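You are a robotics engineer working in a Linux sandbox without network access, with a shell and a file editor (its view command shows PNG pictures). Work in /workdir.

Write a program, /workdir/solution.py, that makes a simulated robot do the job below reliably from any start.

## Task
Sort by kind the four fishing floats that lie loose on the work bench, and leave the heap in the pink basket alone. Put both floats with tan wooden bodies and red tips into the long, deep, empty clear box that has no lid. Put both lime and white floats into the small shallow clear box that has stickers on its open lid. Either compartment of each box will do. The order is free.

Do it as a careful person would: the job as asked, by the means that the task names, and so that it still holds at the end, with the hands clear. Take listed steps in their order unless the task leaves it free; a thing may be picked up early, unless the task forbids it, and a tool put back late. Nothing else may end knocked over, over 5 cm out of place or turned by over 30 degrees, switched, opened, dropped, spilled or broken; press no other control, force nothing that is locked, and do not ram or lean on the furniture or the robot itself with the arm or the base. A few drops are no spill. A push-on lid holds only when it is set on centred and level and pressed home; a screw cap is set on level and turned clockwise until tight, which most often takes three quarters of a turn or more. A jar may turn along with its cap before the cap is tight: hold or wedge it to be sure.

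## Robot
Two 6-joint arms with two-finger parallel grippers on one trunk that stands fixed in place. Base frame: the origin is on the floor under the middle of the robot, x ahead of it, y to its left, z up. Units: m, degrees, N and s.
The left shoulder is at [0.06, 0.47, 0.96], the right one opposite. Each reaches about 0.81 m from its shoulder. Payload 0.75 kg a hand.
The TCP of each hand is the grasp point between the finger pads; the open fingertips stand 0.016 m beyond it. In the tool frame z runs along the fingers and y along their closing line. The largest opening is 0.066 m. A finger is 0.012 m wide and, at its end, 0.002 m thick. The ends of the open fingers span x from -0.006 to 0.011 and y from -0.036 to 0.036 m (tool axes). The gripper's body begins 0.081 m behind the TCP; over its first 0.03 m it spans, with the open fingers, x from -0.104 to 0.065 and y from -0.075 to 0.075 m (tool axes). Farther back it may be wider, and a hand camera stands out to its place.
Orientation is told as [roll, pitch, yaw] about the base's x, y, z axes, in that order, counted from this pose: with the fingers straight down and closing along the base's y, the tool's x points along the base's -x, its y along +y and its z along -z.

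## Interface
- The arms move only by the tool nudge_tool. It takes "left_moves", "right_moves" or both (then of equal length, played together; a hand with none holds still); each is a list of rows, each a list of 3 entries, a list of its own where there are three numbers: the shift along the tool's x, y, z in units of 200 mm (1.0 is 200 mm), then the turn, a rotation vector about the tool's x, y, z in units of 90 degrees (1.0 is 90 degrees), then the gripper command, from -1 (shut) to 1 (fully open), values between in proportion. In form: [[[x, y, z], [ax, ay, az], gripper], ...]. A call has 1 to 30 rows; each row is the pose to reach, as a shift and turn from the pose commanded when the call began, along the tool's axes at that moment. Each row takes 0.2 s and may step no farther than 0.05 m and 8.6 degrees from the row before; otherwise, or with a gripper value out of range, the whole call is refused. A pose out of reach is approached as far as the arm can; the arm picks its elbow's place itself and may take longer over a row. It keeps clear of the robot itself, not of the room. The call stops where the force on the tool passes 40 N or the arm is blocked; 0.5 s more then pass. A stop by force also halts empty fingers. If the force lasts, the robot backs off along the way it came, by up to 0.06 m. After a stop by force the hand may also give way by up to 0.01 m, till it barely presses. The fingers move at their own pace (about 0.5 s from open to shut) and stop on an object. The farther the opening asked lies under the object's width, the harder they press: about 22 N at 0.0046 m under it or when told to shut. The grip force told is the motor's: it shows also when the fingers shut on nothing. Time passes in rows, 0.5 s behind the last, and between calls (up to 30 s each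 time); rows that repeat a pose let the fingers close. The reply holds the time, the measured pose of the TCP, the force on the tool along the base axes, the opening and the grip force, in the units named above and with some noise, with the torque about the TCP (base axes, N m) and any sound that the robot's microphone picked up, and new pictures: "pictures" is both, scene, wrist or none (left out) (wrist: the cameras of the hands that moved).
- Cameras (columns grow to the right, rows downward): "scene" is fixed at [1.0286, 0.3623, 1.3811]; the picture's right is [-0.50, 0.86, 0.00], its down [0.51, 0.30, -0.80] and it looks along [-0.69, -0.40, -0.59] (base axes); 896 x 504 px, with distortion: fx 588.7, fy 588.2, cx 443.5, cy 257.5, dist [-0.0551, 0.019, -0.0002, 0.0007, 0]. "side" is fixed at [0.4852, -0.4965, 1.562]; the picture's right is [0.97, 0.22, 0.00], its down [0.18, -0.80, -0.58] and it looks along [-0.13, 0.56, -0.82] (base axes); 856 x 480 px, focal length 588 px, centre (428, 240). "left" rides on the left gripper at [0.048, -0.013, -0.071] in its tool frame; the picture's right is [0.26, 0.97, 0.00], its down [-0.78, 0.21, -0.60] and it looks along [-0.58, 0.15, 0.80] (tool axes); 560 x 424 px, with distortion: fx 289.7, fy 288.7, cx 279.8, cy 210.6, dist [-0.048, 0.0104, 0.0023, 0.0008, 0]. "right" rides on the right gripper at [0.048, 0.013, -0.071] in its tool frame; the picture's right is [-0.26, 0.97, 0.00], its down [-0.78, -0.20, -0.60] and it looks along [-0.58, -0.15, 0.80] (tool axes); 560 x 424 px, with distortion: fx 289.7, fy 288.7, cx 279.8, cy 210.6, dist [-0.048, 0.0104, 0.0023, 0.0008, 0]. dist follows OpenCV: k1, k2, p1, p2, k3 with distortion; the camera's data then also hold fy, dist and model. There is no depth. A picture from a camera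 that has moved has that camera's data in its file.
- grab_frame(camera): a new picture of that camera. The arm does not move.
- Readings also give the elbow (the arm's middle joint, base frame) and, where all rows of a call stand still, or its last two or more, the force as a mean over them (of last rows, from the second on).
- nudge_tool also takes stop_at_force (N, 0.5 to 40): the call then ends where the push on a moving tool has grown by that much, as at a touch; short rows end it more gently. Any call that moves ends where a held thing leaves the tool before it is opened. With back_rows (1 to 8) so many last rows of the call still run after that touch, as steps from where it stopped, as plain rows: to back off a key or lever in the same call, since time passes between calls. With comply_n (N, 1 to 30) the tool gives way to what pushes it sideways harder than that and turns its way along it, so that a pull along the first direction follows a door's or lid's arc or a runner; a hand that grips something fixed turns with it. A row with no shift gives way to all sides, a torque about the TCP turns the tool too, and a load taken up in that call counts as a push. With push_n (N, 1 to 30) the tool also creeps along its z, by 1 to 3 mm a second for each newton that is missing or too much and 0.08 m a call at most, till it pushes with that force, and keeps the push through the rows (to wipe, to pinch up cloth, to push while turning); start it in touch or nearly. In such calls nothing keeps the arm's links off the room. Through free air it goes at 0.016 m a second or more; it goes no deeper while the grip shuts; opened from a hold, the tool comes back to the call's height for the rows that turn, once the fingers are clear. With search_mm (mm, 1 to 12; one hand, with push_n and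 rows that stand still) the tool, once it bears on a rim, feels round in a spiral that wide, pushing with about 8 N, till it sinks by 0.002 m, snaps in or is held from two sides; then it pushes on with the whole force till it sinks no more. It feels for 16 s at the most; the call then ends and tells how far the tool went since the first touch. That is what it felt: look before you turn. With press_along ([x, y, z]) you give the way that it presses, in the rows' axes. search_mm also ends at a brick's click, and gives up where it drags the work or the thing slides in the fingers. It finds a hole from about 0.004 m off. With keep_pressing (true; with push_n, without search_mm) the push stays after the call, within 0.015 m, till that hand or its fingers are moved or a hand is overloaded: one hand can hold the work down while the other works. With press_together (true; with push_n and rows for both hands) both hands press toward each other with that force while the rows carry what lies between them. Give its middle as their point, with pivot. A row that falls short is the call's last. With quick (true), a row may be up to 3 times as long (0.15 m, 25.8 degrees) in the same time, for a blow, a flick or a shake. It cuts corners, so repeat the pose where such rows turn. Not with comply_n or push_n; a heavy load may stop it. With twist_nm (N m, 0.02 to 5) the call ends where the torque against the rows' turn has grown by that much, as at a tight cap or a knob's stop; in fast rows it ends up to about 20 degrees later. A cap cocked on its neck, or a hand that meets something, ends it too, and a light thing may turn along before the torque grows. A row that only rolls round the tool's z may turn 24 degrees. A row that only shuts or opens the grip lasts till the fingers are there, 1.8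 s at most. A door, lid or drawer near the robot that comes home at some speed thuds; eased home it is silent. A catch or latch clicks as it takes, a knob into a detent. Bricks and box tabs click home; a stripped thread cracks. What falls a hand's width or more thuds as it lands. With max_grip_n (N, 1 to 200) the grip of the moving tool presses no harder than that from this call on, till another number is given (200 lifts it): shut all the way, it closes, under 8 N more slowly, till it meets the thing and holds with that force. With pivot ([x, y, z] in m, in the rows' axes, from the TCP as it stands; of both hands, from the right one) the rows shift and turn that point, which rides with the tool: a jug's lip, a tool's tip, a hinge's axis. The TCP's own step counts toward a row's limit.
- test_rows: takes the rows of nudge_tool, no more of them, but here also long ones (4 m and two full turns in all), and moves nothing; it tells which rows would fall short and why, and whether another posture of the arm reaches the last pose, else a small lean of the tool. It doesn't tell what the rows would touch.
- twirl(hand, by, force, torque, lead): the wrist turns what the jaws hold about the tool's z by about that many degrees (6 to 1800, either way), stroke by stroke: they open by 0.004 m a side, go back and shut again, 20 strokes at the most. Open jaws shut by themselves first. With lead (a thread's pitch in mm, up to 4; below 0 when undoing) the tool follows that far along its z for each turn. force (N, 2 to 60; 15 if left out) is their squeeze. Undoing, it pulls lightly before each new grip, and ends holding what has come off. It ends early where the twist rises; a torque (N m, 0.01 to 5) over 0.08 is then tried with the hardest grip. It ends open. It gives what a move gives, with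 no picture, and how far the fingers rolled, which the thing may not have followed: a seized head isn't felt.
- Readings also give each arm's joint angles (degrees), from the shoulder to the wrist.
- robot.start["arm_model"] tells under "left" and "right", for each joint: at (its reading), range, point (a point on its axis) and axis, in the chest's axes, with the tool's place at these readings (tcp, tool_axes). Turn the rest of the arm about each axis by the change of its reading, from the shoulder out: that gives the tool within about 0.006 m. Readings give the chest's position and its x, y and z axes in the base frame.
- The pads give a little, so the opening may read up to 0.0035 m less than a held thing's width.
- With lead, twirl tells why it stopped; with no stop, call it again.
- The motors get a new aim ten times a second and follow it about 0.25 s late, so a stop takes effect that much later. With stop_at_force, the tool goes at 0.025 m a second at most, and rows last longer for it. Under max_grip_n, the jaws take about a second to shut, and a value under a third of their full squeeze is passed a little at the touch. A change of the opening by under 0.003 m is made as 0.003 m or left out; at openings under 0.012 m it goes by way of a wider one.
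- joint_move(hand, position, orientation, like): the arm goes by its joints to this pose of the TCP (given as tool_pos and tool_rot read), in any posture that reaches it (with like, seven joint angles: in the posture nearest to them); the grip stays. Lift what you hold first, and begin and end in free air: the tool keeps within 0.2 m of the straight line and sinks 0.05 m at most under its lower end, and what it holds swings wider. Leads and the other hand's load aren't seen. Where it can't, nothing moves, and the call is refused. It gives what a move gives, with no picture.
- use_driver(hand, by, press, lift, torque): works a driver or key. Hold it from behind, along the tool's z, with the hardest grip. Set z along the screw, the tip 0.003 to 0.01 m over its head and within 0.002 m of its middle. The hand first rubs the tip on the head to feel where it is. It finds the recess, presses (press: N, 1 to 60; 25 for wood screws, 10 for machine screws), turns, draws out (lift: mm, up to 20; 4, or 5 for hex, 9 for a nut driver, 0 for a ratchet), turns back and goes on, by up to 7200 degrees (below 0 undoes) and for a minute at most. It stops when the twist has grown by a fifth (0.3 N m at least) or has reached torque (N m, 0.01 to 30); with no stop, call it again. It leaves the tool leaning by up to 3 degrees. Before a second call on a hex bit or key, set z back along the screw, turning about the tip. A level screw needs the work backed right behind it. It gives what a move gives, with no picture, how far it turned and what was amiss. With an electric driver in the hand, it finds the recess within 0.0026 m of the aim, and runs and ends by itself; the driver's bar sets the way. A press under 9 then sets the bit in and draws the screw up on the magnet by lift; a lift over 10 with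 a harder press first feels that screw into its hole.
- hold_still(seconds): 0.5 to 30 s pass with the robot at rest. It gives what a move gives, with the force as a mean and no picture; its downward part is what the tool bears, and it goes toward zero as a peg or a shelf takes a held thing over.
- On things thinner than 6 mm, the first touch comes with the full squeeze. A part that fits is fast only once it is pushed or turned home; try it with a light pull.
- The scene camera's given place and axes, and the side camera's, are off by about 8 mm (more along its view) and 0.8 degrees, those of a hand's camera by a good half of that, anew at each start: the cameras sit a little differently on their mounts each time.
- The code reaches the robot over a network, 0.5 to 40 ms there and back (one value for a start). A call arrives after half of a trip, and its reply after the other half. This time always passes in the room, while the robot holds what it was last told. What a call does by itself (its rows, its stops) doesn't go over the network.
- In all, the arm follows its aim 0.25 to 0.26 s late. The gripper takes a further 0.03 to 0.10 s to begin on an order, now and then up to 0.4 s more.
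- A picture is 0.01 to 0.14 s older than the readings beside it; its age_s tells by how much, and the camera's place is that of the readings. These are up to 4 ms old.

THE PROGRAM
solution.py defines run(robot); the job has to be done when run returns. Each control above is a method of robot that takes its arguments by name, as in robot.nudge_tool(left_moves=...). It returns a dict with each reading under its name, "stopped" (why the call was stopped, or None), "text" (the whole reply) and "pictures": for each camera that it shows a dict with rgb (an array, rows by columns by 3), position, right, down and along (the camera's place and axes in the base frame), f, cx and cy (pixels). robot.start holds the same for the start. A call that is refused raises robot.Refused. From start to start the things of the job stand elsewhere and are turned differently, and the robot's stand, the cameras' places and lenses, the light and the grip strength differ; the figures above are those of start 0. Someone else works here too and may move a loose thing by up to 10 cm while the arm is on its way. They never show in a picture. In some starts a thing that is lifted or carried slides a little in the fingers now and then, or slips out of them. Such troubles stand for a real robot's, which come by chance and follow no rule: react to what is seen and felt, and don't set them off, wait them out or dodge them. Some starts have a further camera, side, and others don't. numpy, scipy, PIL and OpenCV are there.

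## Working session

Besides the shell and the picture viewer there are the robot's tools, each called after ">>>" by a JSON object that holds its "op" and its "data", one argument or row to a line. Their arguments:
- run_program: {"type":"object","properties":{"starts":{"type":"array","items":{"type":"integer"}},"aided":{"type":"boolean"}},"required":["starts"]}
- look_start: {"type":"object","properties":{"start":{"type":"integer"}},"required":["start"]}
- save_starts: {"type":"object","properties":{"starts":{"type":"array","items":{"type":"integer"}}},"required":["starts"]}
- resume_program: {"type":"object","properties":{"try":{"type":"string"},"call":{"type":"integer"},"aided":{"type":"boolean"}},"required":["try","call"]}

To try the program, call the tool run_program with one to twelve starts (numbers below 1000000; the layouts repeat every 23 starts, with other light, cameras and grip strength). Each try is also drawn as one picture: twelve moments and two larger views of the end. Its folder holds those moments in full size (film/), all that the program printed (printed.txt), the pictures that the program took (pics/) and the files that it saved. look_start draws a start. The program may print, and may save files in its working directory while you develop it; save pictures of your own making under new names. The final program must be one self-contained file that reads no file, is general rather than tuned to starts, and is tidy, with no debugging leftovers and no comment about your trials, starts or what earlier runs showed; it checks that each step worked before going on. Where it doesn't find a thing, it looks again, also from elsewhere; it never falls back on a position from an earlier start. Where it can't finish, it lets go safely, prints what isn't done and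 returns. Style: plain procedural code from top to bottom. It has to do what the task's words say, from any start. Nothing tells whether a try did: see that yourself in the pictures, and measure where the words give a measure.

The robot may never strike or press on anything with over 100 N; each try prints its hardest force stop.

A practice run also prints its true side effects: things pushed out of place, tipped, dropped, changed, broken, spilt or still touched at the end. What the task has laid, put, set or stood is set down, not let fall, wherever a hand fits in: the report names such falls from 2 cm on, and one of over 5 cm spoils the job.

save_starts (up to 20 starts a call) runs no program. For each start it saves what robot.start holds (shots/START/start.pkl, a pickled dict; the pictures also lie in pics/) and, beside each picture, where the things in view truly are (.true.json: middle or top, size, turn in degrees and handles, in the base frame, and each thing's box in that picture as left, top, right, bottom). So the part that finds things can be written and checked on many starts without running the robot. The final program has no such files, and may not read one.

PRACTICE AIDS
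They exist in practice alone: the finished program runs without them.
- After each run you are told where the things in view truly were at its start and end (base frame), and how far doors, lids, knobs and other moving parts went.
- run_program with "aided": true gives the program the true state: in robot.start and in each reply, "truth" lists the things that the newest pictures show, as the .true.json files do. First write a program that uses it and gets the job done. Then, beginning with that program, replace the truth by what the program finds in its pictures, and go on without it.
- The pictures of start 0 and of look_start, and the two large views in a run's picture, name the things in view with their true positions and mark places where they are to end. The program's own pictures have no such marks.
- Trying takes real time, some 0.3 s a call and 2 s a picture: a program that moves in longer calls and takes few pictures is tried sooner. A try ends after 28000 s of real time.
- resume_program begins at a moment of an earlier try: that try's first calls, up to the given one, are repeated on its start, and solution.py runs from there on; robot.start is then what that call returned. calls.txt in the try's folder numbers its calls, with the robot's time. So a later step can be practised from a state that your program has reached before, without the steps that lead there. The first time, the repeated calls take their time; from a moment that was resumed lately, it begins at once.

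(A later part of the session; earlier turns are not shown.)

```bash
cd /workdir && cat src/p1.py src/p2.py
```

```text
"""Sort the four loose fishing floats into their boxes.

The boxes are found by their bright rims, the floats by their colours. The rims and the hands' own
fingertips also calibrate the arms and cameras. Each float is pinched off the bench, carried low and
set down on the floor of its box; every step is checked by sight or by feel.
"""
import cv2
import numpy as np
from scipy.ndimage import gaussian_filter1d, maximum_filter, maximum_filter1d
from scipy.spatial.transform import Rotation

# ------------------------------------------------------------------ the things (metres, radians)

DEG = np.pi / 180
UP = np.array([0.0, 0.0, 1.0])
HANDS = ("left", "right")
BENCH = 0.76                                    # height of the bench top
WORK_AREA = (0.20, 0.86, -0.48, 0.52)           # x and y limits of the bench within the arms' reach

# A box's x runs along it, with the divider across it; the open lid lies on its +y side.
BOXES = {
    "deep": {"half": np.array([0.108, 0.048]), "height": 0.062, "divider": 0.0, "lid": None},
    "shallow": {"half": np.array([0.063, 0.045]), "height": 0.030, "divider": 0.002, "lid": (0.047, 0.137)},
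}
WALL = 0.002
BOX_FLOOR = 0.003
LID_FLOOR = 0.026                               # the open lid is a flat tray at this height
STICKERS = np.array([[0.0294, 0.094, 0.024], [-0.038, 0.0675, 0.024], [0.040, 0.065, 0.024]])

# Floats, in mm from the thickest place toward the antenna: radii, and the upper ends of the colours.
FLOATS = {
    "wooden": {
        "box": "deep",
        "at": [-27, -25, -20, -15, -10, -5, 0, 4, 7, 10, 12, 13.5, 27],
        "radius": [0.5, 2.4, 3.8, 4.7, 5.4, 5.9, 6.1, 6.1, 5.7, 4.5, 2.5, 1.2, 1.3],
        "bands": [(-1.5, "tan"), (4.5, "yellow"), (13.5, "red"), (18, "yellow"), (27, "red")],
    },
    "lime": {
        "box": "shallow",
        "at": [-21.5, -20, -16, -11, -6, 0, 6, 11, 14, 15.5, 29.5],
        "radius": [0.5, 2.2, 4.2, 5.6, 6.4, 6.7, 6.1, 4.6, 2.8, 1.3, 1.4],
        "bands": [(-10.3, "white"), (15.5, "lime"), (18, "white"), (23, "lime"), (29.5, "red")],
    },
}
CHROMA = {"tan": (60, 45), "yellow": (140, 15), "red": (20, 165), "lime": (165, -18), "white": (0, 0)}  # G-B, R-G
FLOAT_RADIUS = 0.0064
FLOATS_OF_A_KIND = 2
LEAST_LIKENESS = 0.72                           # the correlation at which a patch of colour is taken for a float

# ------------------------------------------------------------------ the robot

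JOINTS = [0, 1, 3, 4, 5, 6]                     # the readings that belong to real joints
FINGERS_DOWN = np.diag([-1.0, 1.0, -1.0])
FULL_OPENING = 0.066
WRIST_TO_TCP = 0.2
WRIST_REACH = 0.594                             # farthest the wrist is sent from the shoulder
EASY_REACH = 0.57                               # beyond it, friction blurs the motion and reads as a great force
PAD = np.array([0.004, 0.0, 0.011])             # where a float is pinched, in the tool frame
# Cross-sections of a finger: tool z, least and greatest x, inner and outer y beyond half the opening.
FINGER = np.array([
    [0.016, -0.001, 0.009, -0.001, 0.002],
    [0.003, -0.006, 0.012, 0.000, 0.008],
    [-0.017, -0.012, 0.017, 0.002, 0.017],
    [-0.037, -0.021, 0.024, 0.004, 0.026],
    [-0.052, -0.028, 0.029, 0.005, 0.028],
    [-0.081, -0.022, 0.022, 0.006, 0.028],
])
# Bars across the gripper's underside, as tool x, z and half length: rail, hand camera, second housing.
BODY_BARS = [(-0.022, -0.081, 0.076), (0.0, -0.081, 0.076), (0.022, -0.081, 0.076),
             (0.031, -0.077, 0.016), (0.039, -0.074, 0.024), (0.047, -0.069, 0.024), (0.055, -0.065, 0.024),
             (0.065, -0.076, 0.024), (-0.04, -0.11, 0.02), (-0.055, -0.092, 0.026), (-0.073, -0.092, 0.026),
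             (-0.091, -0.092, 0.026), (-0.11, -0.092, 0.026)]
BODY = np.array([(x, y, z) for x, z, half in BODY_BARS for y in np.linspace(-half, half, 2 + int(half / 0.008))])
# The slab that the arms stand on.
STAND = np.array([[-0.3, -0.7, 0.0], [0.2, 0.7, 0.835]])
# A finger's outline in its hand's camera: far root, far tip, near tip, near root.
FINGER_OUTLINE = np.array([[-14.0, 2.5, -26.4], [0.1, -1.3, 13.8], [9.5, -0.8, 15.1], [16.1, 12.3, -16.5]]) / 1000

# How far the command must lead each joint to turn it backward and forward, and what a metre of reach adds.
LEAD = np.array([[-0.15, 0.12, -0.74, -0.1, -0.22, -0.19], [0.15, 0.72, -0.02, 0.1, 0.18, 0.19]]) * DEG
LEAD_PER_METRE = np.array([[0, -5.5, 0, 0, 0, 0], [0, -2.0, 0, 0, 0, 0]]) * DEG
GRIP_FORCE = 14
LETTING_GO = 0.021                              # the opening at which a float is let go
HANDOVER_COST = 7                               # in the planner's units, as is the next
TOO_AWKWARD = 30
TRAVEL_HEIGHT = BENCH + 0.11                    # of the TCP, clear of both boxes
PARKING = {"left": np.array([0.33, 0.42, 1.0]), "right": np.array([0.31, -0.40, 1.0])}
# Places on the bench that each hand looks at when something is missing.
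LOOKOUTS = {"left": [(0.58, 0.16), (0.40, 0.10), (0.50, 0.33), (0.70, 0.30)],
            "right": [(0.50, -0.12), (0.34, -0.04), (0.42, -0.28), (0.64, -0.20)]}
ROUNDS = 24                                     # of looking for a float and moving it
PATIENCE = 3                                    # after so many setbacks running, all is measured anew

# ------------------------------------------------------------------ the unknowns and how well they are known

MOUNT_SPREAD = np.r_[[0.0035] * 3, [0.5 * DEG] * 3]     # a hand camera's shift and turn
# An arm's joint offsets, the shift of its foot, and its camera's mount.
ARM_SPREAD = np.r_[[0.9 * DEG] * 3, [3.5 * DEG] * 3, 0.01, 0.01, 0.006, MOUNT_SPREAD]
CAMERA_SPREAD = np.r_[[0.007] * 3, [0.7 * DEG] * 3]
BOX_SPREAD = np.array([0.05, 0.05, 20 * DEG])
PLAY_SPREAD = np.r_[[0.0008] * 3, [0.2 * DEG] * 3]      # what a hand's pose is off by in a single picture
SPREADS = {"left": ARM_SPREAD, "right": ARM_SPREAD, "scene": CAMERA_SPREAD, "side": CAMERA_SPREAD,
           "deep": BOX_SPREAD, "shallow": BOX_SPREAD, "play": PLAY_SPREAD}


class Setback(Exception):
    """A step that didn't work out; the job goes on from a fresh look."""


def first_beliefs():
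    """The estimates, with their covariance, before anything has been seen."""
    spread = np.concatenate(list(SPREADS.values()))
    return {"x": np.zeros(len(spread)), "cov": np.diag(spread ** 2),
            "found": set(), "calibrated": set(), "floats": [], "phantoms": []}


def new_world(start):
    """All that the program knows: the estimates, the readings and the commands."""
    ends = np.cumsum([len(s) for s in SPREADS.values()])
    return {
        **first_beliefs(),
        "slot": {name: np.arange(end - len(s), end) for (name, s), end in zip(SPREADS.items(), ends)},
        "picked at": [],
        "sorted": dict.fromkeys(FLOATS, 0),
        "model": start["arm_model"],
        "chest": np.array(start["chest position"]),
        "fixed": [name for name in ("scene", "side") if name in start["pictures"]],
        "reading": start,
        "arm": {hand: {"opening": FULL_OPENING, "held": None} for hand in HANDS},
        "rng": np.random.default_rng(1),
    }


def forget(world, name, value):
    """Give an unknown a new value and take it as no better known than at first."""
    slot = world["slot"][name]
    world["x"][slot] = value
    world["cov"][slot, :] = world["cov"][:, slot] = 0
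    world["cov"][slot, slot] = SPREADS[name] ** 2


def slopes(function, x, slots):
    """The derivatives of function(x) by the unknowns in slots."""
    base = function(x)
    columns = []
    for i in slots:
        shifted = x.copy()
        shifted[i] += 1e-5
        columns.append((function(shifted) - base) / 1e-5)
    return base, np.stack(columns, 1)


def absorb(world, misfit, names):
    """Robust, iterated Kalman update; misfit(x) gives measurement errors in units of their noise."""
    slots = np.concatenate([world["slot"][name] for name in names])
    before, cov = world["x"], world["cov"]
    x = before.copy()
    for turn in range(4):
        error, jacobian = slopes(misfit, x, slots)
        noise = 1 + error ** 2 if turn else np.ones(len(error))
        cross = cov[:, slots] @ jacobian.T
        gain = np.linalg.solve(jacobian @ cross[slots] + np.diag(noise), cross.T).T
        x = before + gain @ (jacobian @ (x - before)[slots] - error)
    cov = cov - gain @ cross.T
    world["x"], world["cov"] = x, (cov + cov.T) / 2


# ------------------------------------------------------------------ geometry and kinematics

def turn_by(vector):
    return cv2.Rodrigues(np.asarray(vector, float))[0]


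def turn_of(matrix):
    return Rotation.from_matrix(matrix).as_rotvec()


def wrap(angle):
    return (angle + np.pi) % (2 * np.pi) - np.pi


def unit(v):
    return v / (np.linalg.norm(v, axis=-1, keepdims=True) + 1e-12)


def level(yaw):
    """The level direction with this heading."""
    return np.stack([np.cos(yaw), np.sin(yaw), np.zeros_like(yaw)], -1)


def heading(v):
    return np.arctan2(v[..., 1], v[..., 0])


def tool_axes(yaw, roll=0.0, pitch=0.0):
    """Fingers down, then turned; roll is the slope of the closing line, pitch the lean about it."""
    angles = np.stack(np.broadcast_arrays(yaw, roll, pitch), -1)
    return Rotation.from_euler("ZXY", angles).as_matrix() @ FINGERS_DOWN


def arm_errors(world, hand, x=None):
    """An arm's joint offsets and the shift of its foot."""
    errors = (world["x"] if x is None else x)[world["slot"][hand]]
    return errors[:6], errors[6:9]


def shoulder(world, hand):
    return world["chest"] + world["model"][hand]["point"][1] + arm_errors(world, hand)[1]


def forward(world, hand, q):
    """The TCP, the tool's axes and the Jacobian, as the robot reckons them from motor angles q."""
    model = world["model"][hand]
    axes, shift = np.eye(3), world["chest"]
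    points, lines = [], []
    for i, angle in zip(JOINTS, q):
        point, line = np.array(model["point"][i]), unit(np.array(model["axis"][i]))
        points.append(axes @ point + shift)
        lines.append(axes @ line)
        axes = axes @ turn_by(line * (angle - model["at"][i] * DEG))
        shift = points[-1] - axes @ point
    tcp = axes @ model["tcp"] + shift
    u, _, v = np.linalg.svd(np.array(model["tool_axes"]).T)
    return tcp, axes @ u @ v, np.vstack([np.cross(lines, tcp - np.array(points)).T, np.transpose(lines)])


def inverse(world, hand, tcp, axes, seed):
    """The motor angles near seed at which the robot reckons this pose, or comes closest to it."""
    q = np.array(seed, float)
    for _ in range(40):
        at, turned, jacobian = forward(world, hand, q)
        error = np.r_[tcp - at, turn_of(axes @ turned.T)]
        if np.abs(error).max() < 2e-5:
            break
        step = np.linalg.solve(jacobian.T @ jacobian + 1e-5 * np.eye(6), jacobian.T @ error)
        q += step / max(1.0, np.abs(step).max() / 0.3)
        q[2] = max(q[2], 20 * DEG)
    return q


def spin_of(world, hand, tcp, axes):
    """How far the tool is turned about the vertical from the arm's plane."""
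    outward = heading(tcp - axes[..., 2] * WRIST_TO_TCP - shoulder(world, hand))
    own = np.arctan2(-axes[..., 1, 0] - axes[..., 0, 1], axes[..., 1, 1] - axes[..., 0, 0])
    return wrap(own - outward)


def pose_at(world, hand, q, x=None):
    """The true pose of the tool at motor angles q."""
    offsets, shift = arm_errors(world, hand, x)
    tcp, axes, _ = forward(world, hand, q + offsets)
    return tcp + shift, axes


def posture(world, hand, tcp, axes):
    """The motor angles for a true pose, with the elbow up and the wrist within its range."""
    side = 1 if hand == "right" else -1
    outward = heading(tcp - shoulder(world, hand))
    seed = [side * outward, 35 * DEG, 65 * DEG, 0, 65 * DEG, -side * spin_of(world, hand, tcp, axes)]
    offsets, shift = arm_errors(world, hand)
    return inverse(world, hand, tcp - shift, axes, seed) - offsets


def wrist_distance(world, hand, tcp, axes):
    return np.linalg.norm(tcp - axes[..., 2] * WRIST_TO_TCP - shoulder(world, hand), axis=-1)


def read_pose(reading, hand):
    turned = Rotation.from_euler("xyz", reading[hand + "_tool_rot"], degrees=True).as_matrix()
    return np.array(reading[hand + "_tool_pos"]), turned @ FINGERS_DOWN


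def read_joints(world, hand):
    """The motors' angles; the pose reading gives them more finely than the joint reading does."""
    rough = np.array(world["reading"][hand + "_joint angles"])[JOINTS] * DEG
    return inverse(world, hand, *read_pose(world["reading"], hand), rough)


def true_pose(world, hand):
    return pose_at(world, hand, read_joints(world, hand))


def finger_points(opening, z):
    """Points round both fingers' cross-sections at these tool z, as (finger, point, xyz)."""
    z = np.asarray(z, float)
    x0, x1, y0, y1 = (np.interp(-z, -FINGER[:, 0], FINGER[:, k]) for k in range(1, 5))
    one = np.concatenate([np.stack([x, y + opening / 2, z], 1) for x in (x0, (x0 + x1) / 2, x1) for y in (y0, y1)])
    return np.stack([one, one * [1, -1, 1]])


def float_balls(kind, centre, axis):
    """A float as a string of balls: their middles and radii."""
    at = np.linspace(FLOATS[kind]["at"][0] + 1, FLOATS[kind]["at"][-1] - 1, 11)
    return centre + np.outer(at, axis) / 1000, np.interp(at, FLOATS[kind]["at"], FLOATS[kind]["radius"]) / 1000


def gap_between(one, other):
    """The room between two lying floats; negative if they would have to pass through each other."""
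    (a, a_sizes), (b, b_sizes) = (float_balls(f["kind"], f["centre"], level(f["yaw"])) for f in (one, other))
    return (np.linalg.norm(a[:, None] - b, axis=2) - a_sizes[:, None] - b_sizes).min()


def box_pose(world, box, x=None):
    """The middle of a box's foot and its axes."""
    px, py, yaw = (world["x"] if x is None else x)[world["slot"][box]]
    return np.array([px, py, BENCH]), turn_by(UP * yaw)


def box_holding(world, point):
    """The box that a point lies in or over, if any."""
    for box in sorted(world["found"]):
        origin, axes = box_pose(world, box)
        if (np.abs((point - origin) @ axes)[:2] < BOXES[box]["half"]).all():
            return box
    return None



def is_over_lid(world, point):
    origin, axes = box_pose(world, "shallow")
    along, across, _ = (point - origin) @ axes
    near, far = BOXES["shallow"]["lid"]
    return abs(along) < BOXES["shallow"]["half"][0] - 2 * WALL and near + 2 * WALL < across < far - 2 * WALL


def resting_place(world, centre):
    """What a float with this centre lies in: a box, the lid, or None for the bench."""
    return "lid" if centre[2] > BENCH + LID_FLOOR else box_holding(world, centre)

# ------------------------------------------------------------------ cameras

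def project(camera, points):
    local = (points - camera["position"]) @ camera["axes"]
    depth = np.maximum(local[..., 2], 1e-3)
    x, y = np.clip(local[..., 0] / depth, -1.6, 1.6), np.clip(local[..., 1] / depth, -1.6, 1.6)
    k1, k2, p1, p2, k3 = camera["dist"]
    r2 = x * x + y * y
    radial = 1 + r2 * (k1 + r2 * (k2 + r2 * k3))
< truncated lines 339-599 >
... = align_outline(world, shot, camera, rim_outline(box), cov)
    trace = trace_outline(shot, camera, rim_outline(box))
    pieces = len(rim_outline(box)[0])
    score = (trace["score"] + extra_score(shot, camera, box)) / (pieces + 30)
    return dict(trace, camera=camera, score=score, shown=trace["expected"] / pieces)


def match_known_box(world, shot, box):
    """Trace a box where it is expected, searching as widely as the estimates leave open."""
    camera = box_camera(world, shot, box)

    def change(x):
        other = box_camera(world, shot, box, x)
        return np.r_[other["position"], turn_of(other["axes"] @ camera["axes"].T)]

    slots = np.concatenate([world["slot"][name] for name in (shot["name"], box, "play")])
    jacobian = slopes(change, world["x"], slots)[1]
    return match_box(world, shot, box, camera, 2 * jacobian @ world["cov"][np.ix_(slots, slots)] @ jacobian.T)


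def box_guesses(shot, camera, box, area):
    """The few poses (x, y, yaw) in an area at which the most of a box's rim lies on bright lines."""
    cell, bins = 0.0015, 12
    margin = 0.15
    wide = (area[0] - margin, area[1] + margin, area[2] - margin, area[3] + margin)
    grid, pixels = plan_view(camera, wide, BENCH + BOXES[box]["height"], cell)
    grain = cell * camera["focal"][0] / max(camera["position"][2] - BENCH, 0.05)
    top = sample(cv2.GaussianBlur(shot["grey"], (0, 0), 0.25 * grain), pixels)
    clear = cv2.erode(sample(shot["clear"], pixels), np.ones((5, 5)))
    ridges = []
    for direction in level(np.arange(bins) * np.pi / bins)[:, :2]:
        def strip(shift):
            spots = 8 + np.linspace(-3.5, 3.5, 15)[:, None] * direction + shift * direction[::-1] * [-1, 1]
            kernel = np.prod(np.maximum(1 - np.abs(np.dstack(np.meshgrid(range(17), range(17)))[:, :, None] - spots), 0), 3)
            return cv2.filter2D(top, -1, kernel.mean(2))
        ridge = ridge_strength(strip(0), strip(-2.4), strip(2.4)) * clear
        ridges.append(cv2.GaussianBlur(cv2.dilate(ridge.astype(np.float32), np.ones((4, 4))), (0, 0), 1)[::2, ::2].copy())
    middles, spans, _ = rim_outline(box)
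    rim = round(margin / cell / 2)
    rows, columns = ridges[0].shape[0] - 2 * rim, ridges[0].shape[1] - 2 * rim
    guesses = []
    for yaw in np.arange(0, 360 if BOXES[box]["lid"] else 180, 3) * DEG:
        cells = np.rint(middles @ turn_by(UP * yaw).T / (2 * cell)).astype(int) + rim
        kinds = np.rint((heading(spans) + yaw) / np.pi * bins).astype(int) % bins
        score = np.zeros((rows, columns), np.float32)
        for (i, j, _), k in zip(cells, kinds):
            score += ridges[k][j:j + rows, i:i + columns]
        peaks = np.argwhere((score == cv2.dilate(score, np.ones((15, 15)))) & (score > 0.5 * score.max()))
        for j, i in sorted(peaks, key=lambda peak: -score[tuple(peak)])[:4]:
            guesses.append((score[j, i], np.r_[grid[2 * (j + rim), 2 * (i + rim), :2], yaw]))
    guesses = [(score + extra_score(shot, camera_in(camera, pose), box), pose)
               for score, pose in sorted(guesses, key=lambda guess: -guess[0])[:120]]
    chosen = []
    for _, pose in sorted(guesses, key=lambda guess: -guess[0]):
        if all(np.hypot(*(pose - other)[:2]) > 0.02 or abs(np.sin(pose[2] - other[2])) > 0.1 for other in chosen):
            chosen.append(pose)
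    return chosen[:4]


def clashes(world, box, pose):
    """Whether a box at this pose would stand in the other one, whose rim may look like its own."""
    rim = np.r_[pose[:2], BENCH] + rim_outline(box)[0] @ turn_by(UP * pose[2]).T
    others = dict(world, found=world["found"] - {box})
    return np.mean([box_holding(others, point) is not None for point in rim]) > 0.15


def is_uncalibrated(world, shot):
    return shot["name"] in HANDS and shot["name"] not in world["calibrated"]


def search_box(world, shot, box, area):
    """The best trace of a box anywhere in an area, with the box's pose."""
    camera = camera_of(world, shot)
    tilt = 3.5 * DEG if is_uncalibrated(world, shot) else 0.0
    best = {"score": 0.0, "count": 0, "expected": 0}
    for pose in box_guesses(shot, camera, box, area):
        local = camera_in(camera, pose)
        swings = np.c_[np.cross(np.eye(3), local["position"]), np.eye(3)] * np.c_[[tilt, tilt, 2 * DEG]]
        cov = np.diag(np.r_[0.003, 0.003, 0.005, [0.25 * DEG] * 3] ** 2) + swings.T @ swings
        trace = match_box(world, shot, box, local, cov)
        axes = camera["axes"] @ trace["camera"]["axes"].T
        trace["pose"] = np.r_[(camera["position"] - axes @ trace["camera"]["position"])[:2], heading(axes[:, 0])]
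        if trace["score"] > best["score"] and not clashes(world, box, trace["pose"]):
            best = trace
    return best


def is_whole_box(trace):
    """Whether a trace is good enough to tell by itself where a box stands."""
    return trace["score"] > 0.55 and bears_out(trace)


def bears_out(trace):
    """Whether a trace confirms a box at the place where it was expected."""
    enough = trace["count"] >= max(10, 0.6 * trace["expected"]) and trace["crossed"] >= 2
    return enough and trace["score"] > 0.45 * trace["shown"]


def absorb_box(world, shot, box, trace):
    if "pose" in trace:
        forget(world, box, trace["pose"])
        world["found"].add(box)
    absorb(world, lambda x: trace_misfit(trace, box_camera(world, shot, box, x)), [shot["name"], box, "play"])


def observe_box(world, shot, box):
    """Update a box from a shot, looking around for a better fit unless a hand sees it plainly in its place."""
    trace = match_known_box(world, shot, box)
    if trace["expected"] < 15:
        return False
    is_good = is_whole_box if is_uncalibrated(world, shot) else bears_out
    if shot["name"] not in HANDS or trace["count"] < 0.85 * trace["expected"] or not is_good(trace):
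        other = search_box(world, shot, box, around(box_pose(world, box)[0], 0.16))
        if is_whole_box(other) and other["score"] > trace["score"] + 0.08:
            trace = other
    if not is_good(trace):
        return False
    absorb_box(world, shot, box, trace)
    return True


# ------------------------------------------------------------------ finding the floats

def float_pattern(kind):
    """Spots on and beside a float: along, across and toward the viewer (m), and their chroma."""
    shape = FLOATS[kind]
    spots, colours = [], []
    for at in np.arange(shape["at"][0] - 5, shape["at"][-1] + 5, 2.0):
        on = shape["at"][0] < at < shape["at"][-1]
        radius = np.interp(at, shape["at"], shape["radius"]) if on else 0.0
        colour = CHROMA[next(name for end, name in shape["bands"] if at < end)] if on else (0, 0)
        for share in (-0.72, 0, 0.72) if radius > 2.5 else (0,):
            spots.append((at, share * radius, np.sqrt(1 - share ** 2) * radius))
            colours.append(colour)
        for gap in (1.8, 4.5):
            spots += [(at, radius + gap, 0), (at, -radius - gap, 0)]
            colours += [(0, 0), (0, 0)]
    return np.array(spots) / 1000, np.array(colours, np.float32)


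def float_likeness(shot, camera, kind, centres, directions):
    """For each pose tried, how well a float's colours correlate with the picture, and how strong they are."""
    spots, colours = float_pattern(kind)
    across = unit(np.cross(camera["position"] - centres, directions))
    frames = np.stack([directions, across, np.cross(directions, across)], 1)
    pixels = project(camera, centres[:, None] + spots @ frames)
    weight = (sample(shot["clear"], pixels) > 0.99)[..., None].astype(np.float32)
    count = weight.sum(1, keepdims=True) + 1e-6
    seen = sample(shot["chroma"], pixels)
    seen = (seen - (seen * weight).sum(1, keepdims=True) / count) * weight
    wanted = (colours - (colours * weight).sum(1, keepdims=True) / count) * weight
    product, power = (seen * wanted).sum((1, 2)), (wanted ** 2).sum((1, 2)) + 1e-6
    shown = power / ((colours - colours.mean(0)) ** 2).sum()
    likeness = product / np.sqrt(power * ((seen ** 2).sum((1, 2)) + 1e-6))
    return likeness * np.minimum(1, 0.4 + shown) * (0.9 + 0.1 * np.minimum(shown, 1)), product / power


def refine(world, score, tries, spread, rounds, strains=6, brood=15, shrink=0.65):
    """Random search: the best tries (rows of parameters) are each bred with ever smaller changes."""
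    scores = score(tries)
    order = np.argsort(-scores)[:strains]
    tries, scores = tries[order], scores[order]
    for k in range(rounds):
        young = tries[:, None] + world["rng"].normal(size=(len(tries), brood, len(spread))) * spread * shrink ** k
        marks = score(young.reshape(-1, len(spread))).reshape(len(tries), brood)
        better = marks.max(1) > scores
        tries[better] = young[np.arange(len(tries)), marks.argmax(1)][better]
        scores = np.maximum(scores, marks.max(1))
    order = np.argsort(-scores)
    return tries[order], scores[order]


def fit_lying_float(world, shot, camera, kind, spot):
    """The float of a kind that best explains a patch of colour at spot, lying level at its height."""
    def likeness(tries):
        centres = np.c_[tries[:, :2], np.full(len(tries), spot[2])]
        return float_likeness(shot, camera, kind, centres, level(tries[:, 2]))

    grid = np.meshgrid(np.arange(0, 360, 20) * DEG, [-0.007, -0.002, 0.003, 0.009], [-0.0035, 0, 0.0035])
    yaws, along, across = (values.reshape(-1, 1) for values in grid)
    tries = np.c_[spot[:2] + along * np.c_[np.cos(yaws), np.sin(yaws)] + across * np.c_[-np.sin(yaws), np.cos(yaws)], yaws]
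    rough = likeness(tries)[0]
    if rough.max() < 0.4:
        return {"likeness": rough.max()}
    turned = np.cos(tries[:, 2] - tries[rough.argmax(), 2]) < 0
    tries = np.vstack([tries[side][np.argsort(-rough[side])[:3]] for side in (turned, ~turned)])
    tries, scores = refine(world, lambda t: likeness(t)[0], tries, np.array([0.002, 0.002, 8 * DEG]), 7, 6, 24)
    best, score = tries[0], float(scores[0])
    return {"kind": kind, "centre": np.r_[best[:2], spot[2]], "yaw": best[2], "likeness": score,
            "strength": float(likeness(best[None])[1][0])}


def masked(shot, camera, one):
    """A shot without what a float covers in it."""
    clear = shot["clear"].copy()
    middles, sizes = float_balls(one["kind"], one["centre"], level(one["yaw"]))
    scale = camera["focal"][0] / np.linalg.norm(one["centre"] - camera["position"])
    pixels = np.rint(project(camera, middles)).astype(int).tolist()
    for a, b, size in zip(pixels, pixels[1:], (sizes[1:] + sizes[:-1]) / 2):
        cv2.line(clear, a, b, 0, max(1, round(2 * size * scale)))
    return dict(shot, clear=clear)


def fit_patch(world, shot, camera, spot):
    """The float that explains a patch of colour, or the two that do if they lie side by side."""
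    def fit(view, spots):
        return max((fit_lying_float(world, view, camera, kind, at) for kind in FLOATS for at in spots),
                   key=lambda one: one["likeness"])

    single = fit(shot, [spot])
    if single["likeness"] < 0.5:
        return []
    aside = 2 * FLOAT_RADIUS * level(single["yaw"] + 90 * DEG)
    pair = [single, fit(masked(shot, camera, single), [single["centre"] + aside, single["centre"] - aside])]
    for _ in range(3):
        if pair[1]["likeness"] > 0.5:
            pair = [pair[1], fit(masked(shot, camera, pair[1]), [pair[0]["centre"]])]
    if min(one["likeness"] for one in pair) > max(single["likeness"] - 0.03, LEAST_LIKENESS):
        weaker, stronger = sorted(one["strength"] for one in pair)
        if weaker > 0.5 * stronger and gap_between(*pair) > -0.004:
            return pair
    return [single]


def higher_up(camera, point, rise):
    """The point that a camera sees in the same direction, this much higher."""
    sight = point - camera["position"]
    return point + sight * rise / sight[2]


def explain_patch(world, shot, camera, spot):
    """The floats that explain a patch of colour: on the bench, in a box, or on the lid if that doesn't dim them."""
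    floats = fit_patch(world, shot, camera, spot)
    for one in floats:
        if box_holding(world, higher_up(camera, one["centre"], BOX_FLOOR)):
            one["centre"] = higher_up(camera, one["centre"], BOX_FLOOR)
    if is_over_lid(world, higher_up(camera, spot, LID_FLOOR)):
        rival = max((one["likeness"] for one in floats), default=0)
        upper = fit_patch(world, shot, camera, higher_up(camera, spot, LID_FLOOR))
        if any(one["strength"] > 0.45 and one["likeness"] > rival - 0.02 for one in upper):
            floats = upper
    return [one for one in floats if one["likeness"] > LEAST_LIKENESS and one["strength"] > 0.12]


def see_floats(world, shot, area):
    """The floats that a shot shows in an area."""
    camera = camera_of(world, shot)
    grid, pixels = plan_view(camera, area, BENCH + FLOAT_RADIUS, 0.002)
    colour = sample(shot["chroma"], pixels).sum(2) * sample(shot["clear"], pixels)
    patch = cv2.GaussianBlur(colour, (0, 0), 1.5) - cv2.GaussianBlur(colour, (0, 0), 6)
    peaks = np.argwhere((patch == maximum_filter(patch, 9)) & (patch > 10))
    floats = []
    for j, i in sorted(peaks, key=lambda peak: -patch[tuple(peak)])[:40]:
        if all(np.linalg.norm(grid[j, i] - one["centre"]) > 0.01 for one in floats):
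            floats += explain_patch(world, shot, camera, grid[j, i])
    for one in floats:
        sight = one["centre"] - camera["position"]
        one["blur"] = sight @ sight / abs(sight[2]) / camera["focal"][0] / one["likeness"] ** 4
    return distinct(floats, 0.009)


def distinct(floats, apart):
    """The floats, without second and less sharp sightings of the same one."""
    kept = []
    for one in sorted(floats, key=lambda f: f["blur"]):
        if all(np.linalg.norm(one["centre"] - other["centre"]) > apart and gap_between(one, other) > -0.005
               for other in kept):
            kept.append(one)
    return kept


def see_held_float(world, shot, held):
    """How the float lies in the fingers now, in the tool frame; None if the picture doesn't tell."""
    camera = mounted_camera(world, shot, world["x"])
    unmasked = dict(shot, clear=np.ones_like(shot["clear"]))

    def poses(tries):
        centres = np.c_[tries[:, 0], np.zeros(len(tries)), tries[:, 1]]
        return centres, unit(np.c_[np.cos(tries[:, 2]), tries[:, 3], np.sin(tries[:, 2])])

    def score(tries):
        strain = (((tries - expected) / [0.02, 0.008, 20 * DEG, 0.4]) ** 2).sum(1)
        return float_likeness(unmasked, camera, held["kind"], *poses(tries))[0] - 0.05 * strain

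    expected = np.array([held["centre"][0], held["centre"][2], np.arctan2(held["axis"][2], held["axis"][0]), 0])
    spread = np.array([0.005, 0.002, 15 * DEG, 0.05])
    tries, scores = refine(world, score, expected + world["rng"].normal(size=(400, 4)) * spread, spread / 2, 7, 4, 30)
    centres, directions = poses(tries)
    return dict(held, centre=centres[0], axis=directions[0], likeness=scores[0]) if scores[0] > 0.6 else None
```

```bash
cd /workdir && sed -n 1,280p src/p2.py
```

```text
# ------------------------------------------------------------------ cameras

def project(camera, points):
    local = (points - camera["position"]) @ camera["axes"]
    depth = np.maximum(local[..., 2], 1e-3)
    x, y = np.clip(local[..., 0] / depth, -1.6, 1.6), np.clip(local[..., 1] / depth, -1.6, 1.6)
    k1, k2, p1, p2, k3 = camera["dist"]
    r2 = x * x + y * y
    radial = 1 + r2 * (k1 + r2 * (k2 + r2 * k3))
    bent = np.stack([x * radial + 2 * p1 * x * y + p2 * (r2 + 2 * x * x),
                     y * radial + p1 * (r2 + 2 * y * y) + 2 * p2 * x * y], -1)
    return bent * camera["focal"] + camera["centre"]


def sample(image, pixels, outside=0.0):
    """The image's values at any array of pixel positions."""
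    flat = pixels.reshape(-1, 2).astype(np.float32)
    padded = np.vstack([flat, np.zeros((-len(flat) % 1024, 2), np.float32)]).reshape(-1, 1024, 2)
    values = cv2.remap(image, padded, None, cv2.INTER_LINEAR, borderValue=(outside,) * 4)
    return values.reshape((-1,) + image.shape[2:])[:len(flat)].reshape(pixels.shape[:-1] + image.shape[2:])


def displaced(camera, change):
    """A camera shifted by change[:3] and turned about itself by change[3:]."""
    return dict(camera, position=camera["position"] + change[:3], axes=turn_by(change[3:]) @ camera["axes"])


def seen_from(camera, origin, axes):
    """A camera expressed in another frame."""
    return dict(camera, position=(camera["position"] - origin) @ axes, axes=axes.T @ camera["axes"])


def make_shot(world, name, picture):
    """A picture with its camera as told: in the base frame if fixed, in the tool frame if on a hand."""
    rgb = picture["rgb"].astype(np.float32)
    grey = cv2.GaussianBlur(rgb.mean(2), (0, 0), 0.6)
    told = Rotation.from_matrix(np.array([picture["right"], picture["down"], picture["along"]]).T)
    camera = {
        "position": np.array(picture["position"], float),
        "axes": told.as_matrix(),
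        "focal": np.array([picture["f"], picture.get("fy", picture["f"])]),
        "centre": np.array([picture["cx"], picture["cy"]]),
        "dist": np.array(picture.get("dist", np.zeros(5)), float),
    }
    shot = {
        "name": name,
        "camera": camera,
        "grey": grey + np.maximum(grey - 170, 0) ** 2 / 25,    # stretched near white, where glare flattens it
        "chroma": np.dstack([rgb[..., 1] - rgb[..., 2], rgb[..., 0] - rgb[..., 1]]),
        "clear": np.ones(rgb.shape[:2], np.float32),
    }
    if name in HANDS:
        shot["camera"] = seen_from(camera, *read_pose(world["reading"], name))
        shot["joints"] = read_joints(world, name)
        shot["opening"] = world["reading"][name + "_width"]
    return shot


def mounted_camera(world, shot, x):
    """A shot's camera, corrected for how it sits on its mount."""
    return displaced(shot["camera"], x[world["slot"][shot["name"]][-6:]])


def camera_of(world, shot, x=None):
    """A shot's camera in the base frame, with all corrections."""
    x = world["x"] if x is None else x
    camera = mounted_camera(world, shot, x)
    if shot["name"] in HANDS:
        tcp, axes = pose_at(world, shot["name"], shot["joints"], x)
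        camera = dict(camera, position=tcp + axes @ camera["position"], axes=axes @ camera["axes"])
    return displaced(camera, x[world["slot"]["play"]])


def mask_fingers(world, shot):
    """Mark what the hand's own fingers hide in its picture."""
    camera = mounted_camera(world, shot, world["x"])
    for section in (np.linspace(0.016, -0.02, 5), np.linspace(-0.02, -0.037, 4), np.linspace(-0.037, -0.08, 12)):
        for finger in finger_points(shot["opening"], section):
            local = (finger - camera["position"]) @ camera["axes"]
            local = local[local[:, 2] > 0.004]
            pixels = local[:, :2] / local[:, 2:] * camera["focal"] + camera["centre"]
            cv2.fillConvexPoly(shot["clear"], cv2.convexHull(pixels.astype(np.int32)), 0)


def plan_view(camera, area, height, cell):
    """A level grid over an area, and the pixels that show it."""
    xs, ys = np.arange(area[0], area[1], cell), np.arange(area[2], area[3], cell)
    grid = np.stack(np.broadcast_arrays(xs[None, :], ys[:, None], height), -1)
    return grid, project(camera, grid)


def around(point, radius):
    return point[0] - radius, point[0] + radius, point[1] - radius, point[1] + radius


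# ------------------------------------------------------------------ fitting outlines to pictures

def cut_up(lines, length, widths=0.0):
    """An outline: lines cut into short pieces, as their middles, their spans from end to end and their widths."""
    pieces = []
    for (a, b), width in zip(np.array(lines, float), np.broadcast_to(widths, len(lines))):
        count = max(1, round(np.linalg.norm(b - a) / length))
        pieces += [(a + (b - a) * (k + 0.5) / count, (b - a) / count, width) for k in range(count)]
    return [np.array(part) for part in zip(*pieces)]


def rim_outline(box):
    """The top edges of a box's walls, divider and lid; at the hinge two of them run together."""
    x, y = BOXES[box]["half"] - WALL / 2
    z, divider, lid, corner = BOXES[box]["height"], BOXES[box]["divider"], BOXES[box]["lid"], 0.005
    sides = [-y, y + WALL, lid[1] - WALL / 2] if lid else [-y, y]
    lines = [((corner - x, side, z), (x - corner, side, z)) for side in sides]
    lines += [((end, y0 + corner, z), (end, y1 - corner, z)) for y0, y1 in zip(sides, sides[1:]) for end in (-x, x)]
    lines += [((divider, corner - y, z - 0.001), (divider, y - corner, z - 0.001))]
    return cut_up(lines, 0.011, [2 * WALL if lid and k == 1 else WALL for k in range(len(lines))])


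def finger_outline(opening):
    """The fingers' edges in their hand's picture, running so that the finger is always on one side."""
    lines = []
    for side in (-1, 1):
        corners = ((FINGER_OUTLINE + [0, opening / 2, 0]) * [1, side, 1])[::side]
        lines += [(a + 0.07 * (b - a), b - 0.07 * (b - a)) for a, b in zip(corners, corners[1:])]
    return cut_up(lines, 0.004)


def ridge_strength(middle, one_side, other_side):
    """How clearly, from 0 to 1, a line stands out bright from both its sides."""
    least = np.log((middle + 25) / (np.maximum(one_side, other_side) + 25))
    most = np.log((middle + 25) / (np.minimum(one_side, other_side) + 25))
    edge = np.tanh(np.maximum(most + 2 * np.minimum(least, 0), 0) / 0.15) * (least > -0.02)
    return np.nan_to_num(0.75 * np.tanh(np.maximum(least, 0) / 0.07) + 0.25 * edge) * (middle > 70)


def cross_cuts(shot, camera, outline, reach):
    """Across each piece of an outline, how much the picture looks like a rim or, without width, a finger's edge.

    Gives the pieces' pixels, their normals, the step in pixels between samples, and the strengths.
    """
    middles, spans, widths = outline
    pixels = project(camera, middles)
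    along = project(camera, middles + spans / 2) - project(camera, middles - spans / 2)
    normals = unit(along[:, ::-1] * [-1, 1])
    distance = np.linalg.norm(middles - camera["position"], axis=1)
    step = np.maximum(0.5, 0.275 * widths * camera["focal"][0] / distance) if widths.any() else widths + 0.6
    half = int(min(200, np.max(reach / step))) + 10
    across = (np.arange(-half, half + 1) * step[:, None])[:, :, None, None] * normals[:, None, None]
    spots = pixels[:, None, None] + across + np.linspace(-0.4, 0.4, 5)[:, None] * along[:, None, None]
    grey = sample(shot["grey"], spots, np.nan).mean(2)
    before, after = grey[:, :-8], grey[:, 8:]
    if widths.any():
        strength = ridge_strength(grey[:, 4:-4], before, after)
    else:
        rise = np.maximum(grey[:, 2:-6] - grey[:, 6:-2], 0) / np.maximum(np.maximum(before, after), 40)
        strength = np.nan_to_num(np.tanh(rise / 0.35) * np.clip((110 - np.minimum(before, after)) / 30, 0, 1))
    return pixels, normals, step, strength


def align_outline(world, shot, camera, outline, cov):
    """The camera, within covariance cov of the given one, in which an outline fits the picture best."""
    rng, information = world["rng"], np.linalg.inv(cov)
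    change, left_over = np.zeros(6), cov
    height, width = shot["grey"].shape
    for blurs in ((9, 6, 4, 3, 2, 1.2, 0.6), (3, 2, 1.2, 0.6), (2, 1.2, 0.6)):
        now = displaced(camera, change)
        pixels = project(now, outline[0])
        near = (pixels > -30).all(1) & (pixels < [width + 30, height + 30]).all(1)
        if near.sum() < 6:
            break
        pieces = [part[near] for part in outline]
        middles, normals = pieces[0], cross_cuts(shot, now, pieces, 0)[1]
        jacobian = slopes(lambda d: (project(displaced(now, d), middles) * normals).sum(1), np.zeros(6), range(6))[1]
        reach = 3 * np.sqrt(((jacobian @ left_over) * jacobian).sum(1))
        _, _, step, strength = cross_cuts(shot, now, pieces, reach)
        jacobian /= step[:, None]
        stiffness, half = jacobian.T @ jacobian / len(middles), strength.shape[1] // 2
        tries = rng.multivariate_normal(np.zeros(6), left_over, 8000, method="cholesky")
        for blur in np.repeat(blurs, 2):
            soft = gaussian_filter1d(maximum_filter1d(strength, 2 * int(blur) + 1, axis=1), max(0.7, 0.7 * blur), axis=1)
            soft[:, [0, -1]] = 0
            index = np.clip(np.rint(tries @ jacobian.T).astype(int) + half, 0, 2 * half)
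            total = tries + change
            score = soft[np.arange(len(middles)), index].sum(1) - ((total @ information) * total).sum(1) / 2
            best = tries[np.argsort(-score)[:70]]
            jitter = np.linalg.inv(4 * information + stiffness * 4 / blur ** 2)
            tries = np.vstack([best, np.repeat(best, 20, 0) + rng.multivariate_normal(np.zeros(6), jitter, 1400, method="cholesky")])
        change = change + best[0]
        left_over = np.linalg.inv(2 * information + stiffness / 4)
    return displaced(camera, change)


def trace_outline(shot, camera, outline):
    """The places where the picture bears out an aligned outline, and how much of it should show."""
    in_view = sample(shot["clear"], project(camera, outline[0])) > 0.99
    trace = {"expected": int(in_view.sum()), "count": 0, "score": 0.0, "crossed": 0}
    if not in_view.any():
        return trace
    middles, spans, widths = (part[in_view] for part in outline)
    pixels, normals, step, strength = cross_cuts(shot, camera, (middles, spans, widths), 0)
    strength = strength[:, 2:-2]
    peak = strength.max(1)
    weight = np.maximum(strength - peak[:, None] / 2, 0)
    offset = weight @ np.arange(-4, 5) / (weight.sum(1) + 1e-9)
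    good = (peak > 0.3) & (np.abs(offset) < 3)
    lengthwise = np.abs(unit(spans)[:, 0]) > 0.7
    trace.update(count=int(good.sum()), score=float(peak[good].sum()),
                 crossed=int(min((good & lengthwise).sum(), (good & ~lengthwise).sum())),
                 middles=middles[good], normals=normals[good], noise=2 * step[good],
                 pixels=(pixels + normals * (offset * step)[:, None])[good])
    return trace


def trace_misfit(trace, camera):
    return ((project(camera, trace["middles"]) - trace["pixels"]) * trace["normals"]).sum(1) / trace["noise"]


def calibrate_mount(world, shots):
    """Find how a hand's camera sits from the open fingers, which stand out in the mean of its pictures."""
    hand = shots[0]["name"]
    shot = dict(shots[0], grey=np.mean([s["grey"] for s in shots], 0))
    outline = finger_outline(shot["opening"])
    cameras = [align_outline(world, shot, shot["camera"], outline, np.diag(MOUNT_SPREAD ** 2)) for _ in range(3)]
    trace = max((trace_outline(shot, camera, outline) for camera in cameras), key=lambda one: one["score"])
    if trace["count"] < 0.8 * len(outline[0]):
        return False
    absorb(world, lambda x: trace_misfit(trace, mounted_camera(world, shot, x)), [hand])
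    return True


# ------------------------------------------------------------------ finding the boxes

def box_camera(world, shot, box, x=None):
    return seen_from(camera_of(world, shot, x), *box_pose(world, box, x))


def camera_in(camera, pose):
    """A camera in the frame of a box that stands at pose (x, y, yaw)."""
    return seen_from(camera, np.r_[pose[:2], BENCH], turn_by(UP * pose[2]))


def sticker_strength(shot, camera):
    """How clearly, from 0 to 3, the stickers show on the lid; the camera is in the box's frame."""
    ring = level(np.arange(8) * np.pi / 4 + 0.4) * [0.022, 0.014, 0]
    inner = sample(shot["grey"], project(camera, STICKERS[:, None] + 0.22 * ring), np.nan).mean(1)
    outer = np.median(sample(shot["grey"], project(camera, STICKERS[:, None] + ring), np.nan), 1)
    return float(np.nan_to_num(np.tanh(np.maximum(np.log((inner + 25) / (outer + 25)), 0) / 0.1)).sum())


def haze_strength(shot, camera, box):
    """How much paler, from -1 to 1, a box's silhouette is inside than outside."""
    (x, y), height, lid = (BOXES[box][key] for key in ("half", "height", "lid"))
    corners = [(a, b, c) for a in (-x, x) for b in (-y, y) for c in (0, height)]
    corners += [(a, lid[1], height) for a in (-x, x)] if lid else []
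    hull = cv2.convexHull(project(camera, np.array(corners)).astype(np.float32))[:, 0]
    millimetre = camera["focal"][0] / np.linalg.norm(camera["position"]) / 1000
    middles, spans, _ = cut_up(list(zip(hull, np.roll(hull, -1, 0))), 10 * millimetre)
    steps = np.array([4, 6, 8])[:, None, None] * millimetre * unit(spans[:, ::-1] * [1, -1])
    inner, outer = (sample(shot["grey"], middles + side * steps, np.nan).mean(0) for side in (-1, 1))
    paler = np.tanh(np.log((inner + 25) / (outer + 25)) / 0.12) * sample(shot["clear"], middles)
    return float(np.nan_to_num(paler).mean())


def extra_score(shot, camera, box):
    """What speaks for a box besides its rim."""
    return 30 * haze_strength(shot, camera, box) + (3 * sticker_strength(shot, camera) if BOXES[box]["lid"] else 0)


def match_box(world, shot, box, camera, cov):
    """Align a box's rim near where the camera, given in the box's frame, would show it."""
    camera = align_outline(world, shot, camera, rim_outline(box), cov)
    trace = trace_outline(shot, camera, rim_outline(box))
    pieces = len(rim_outline(box)[0])
    score = (trace["score"] + extra_score(shot, camera, box)) / (pieces + 30)
    return dict(trace, camera=camera, score=score, shown=trace["expected"] / pieces)


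def match_known_box(world, shot, box):
    """Trace a box where it is expected, searching as widely as the estimates leave open."""
    camera = box_camera(world, shot, box)
```

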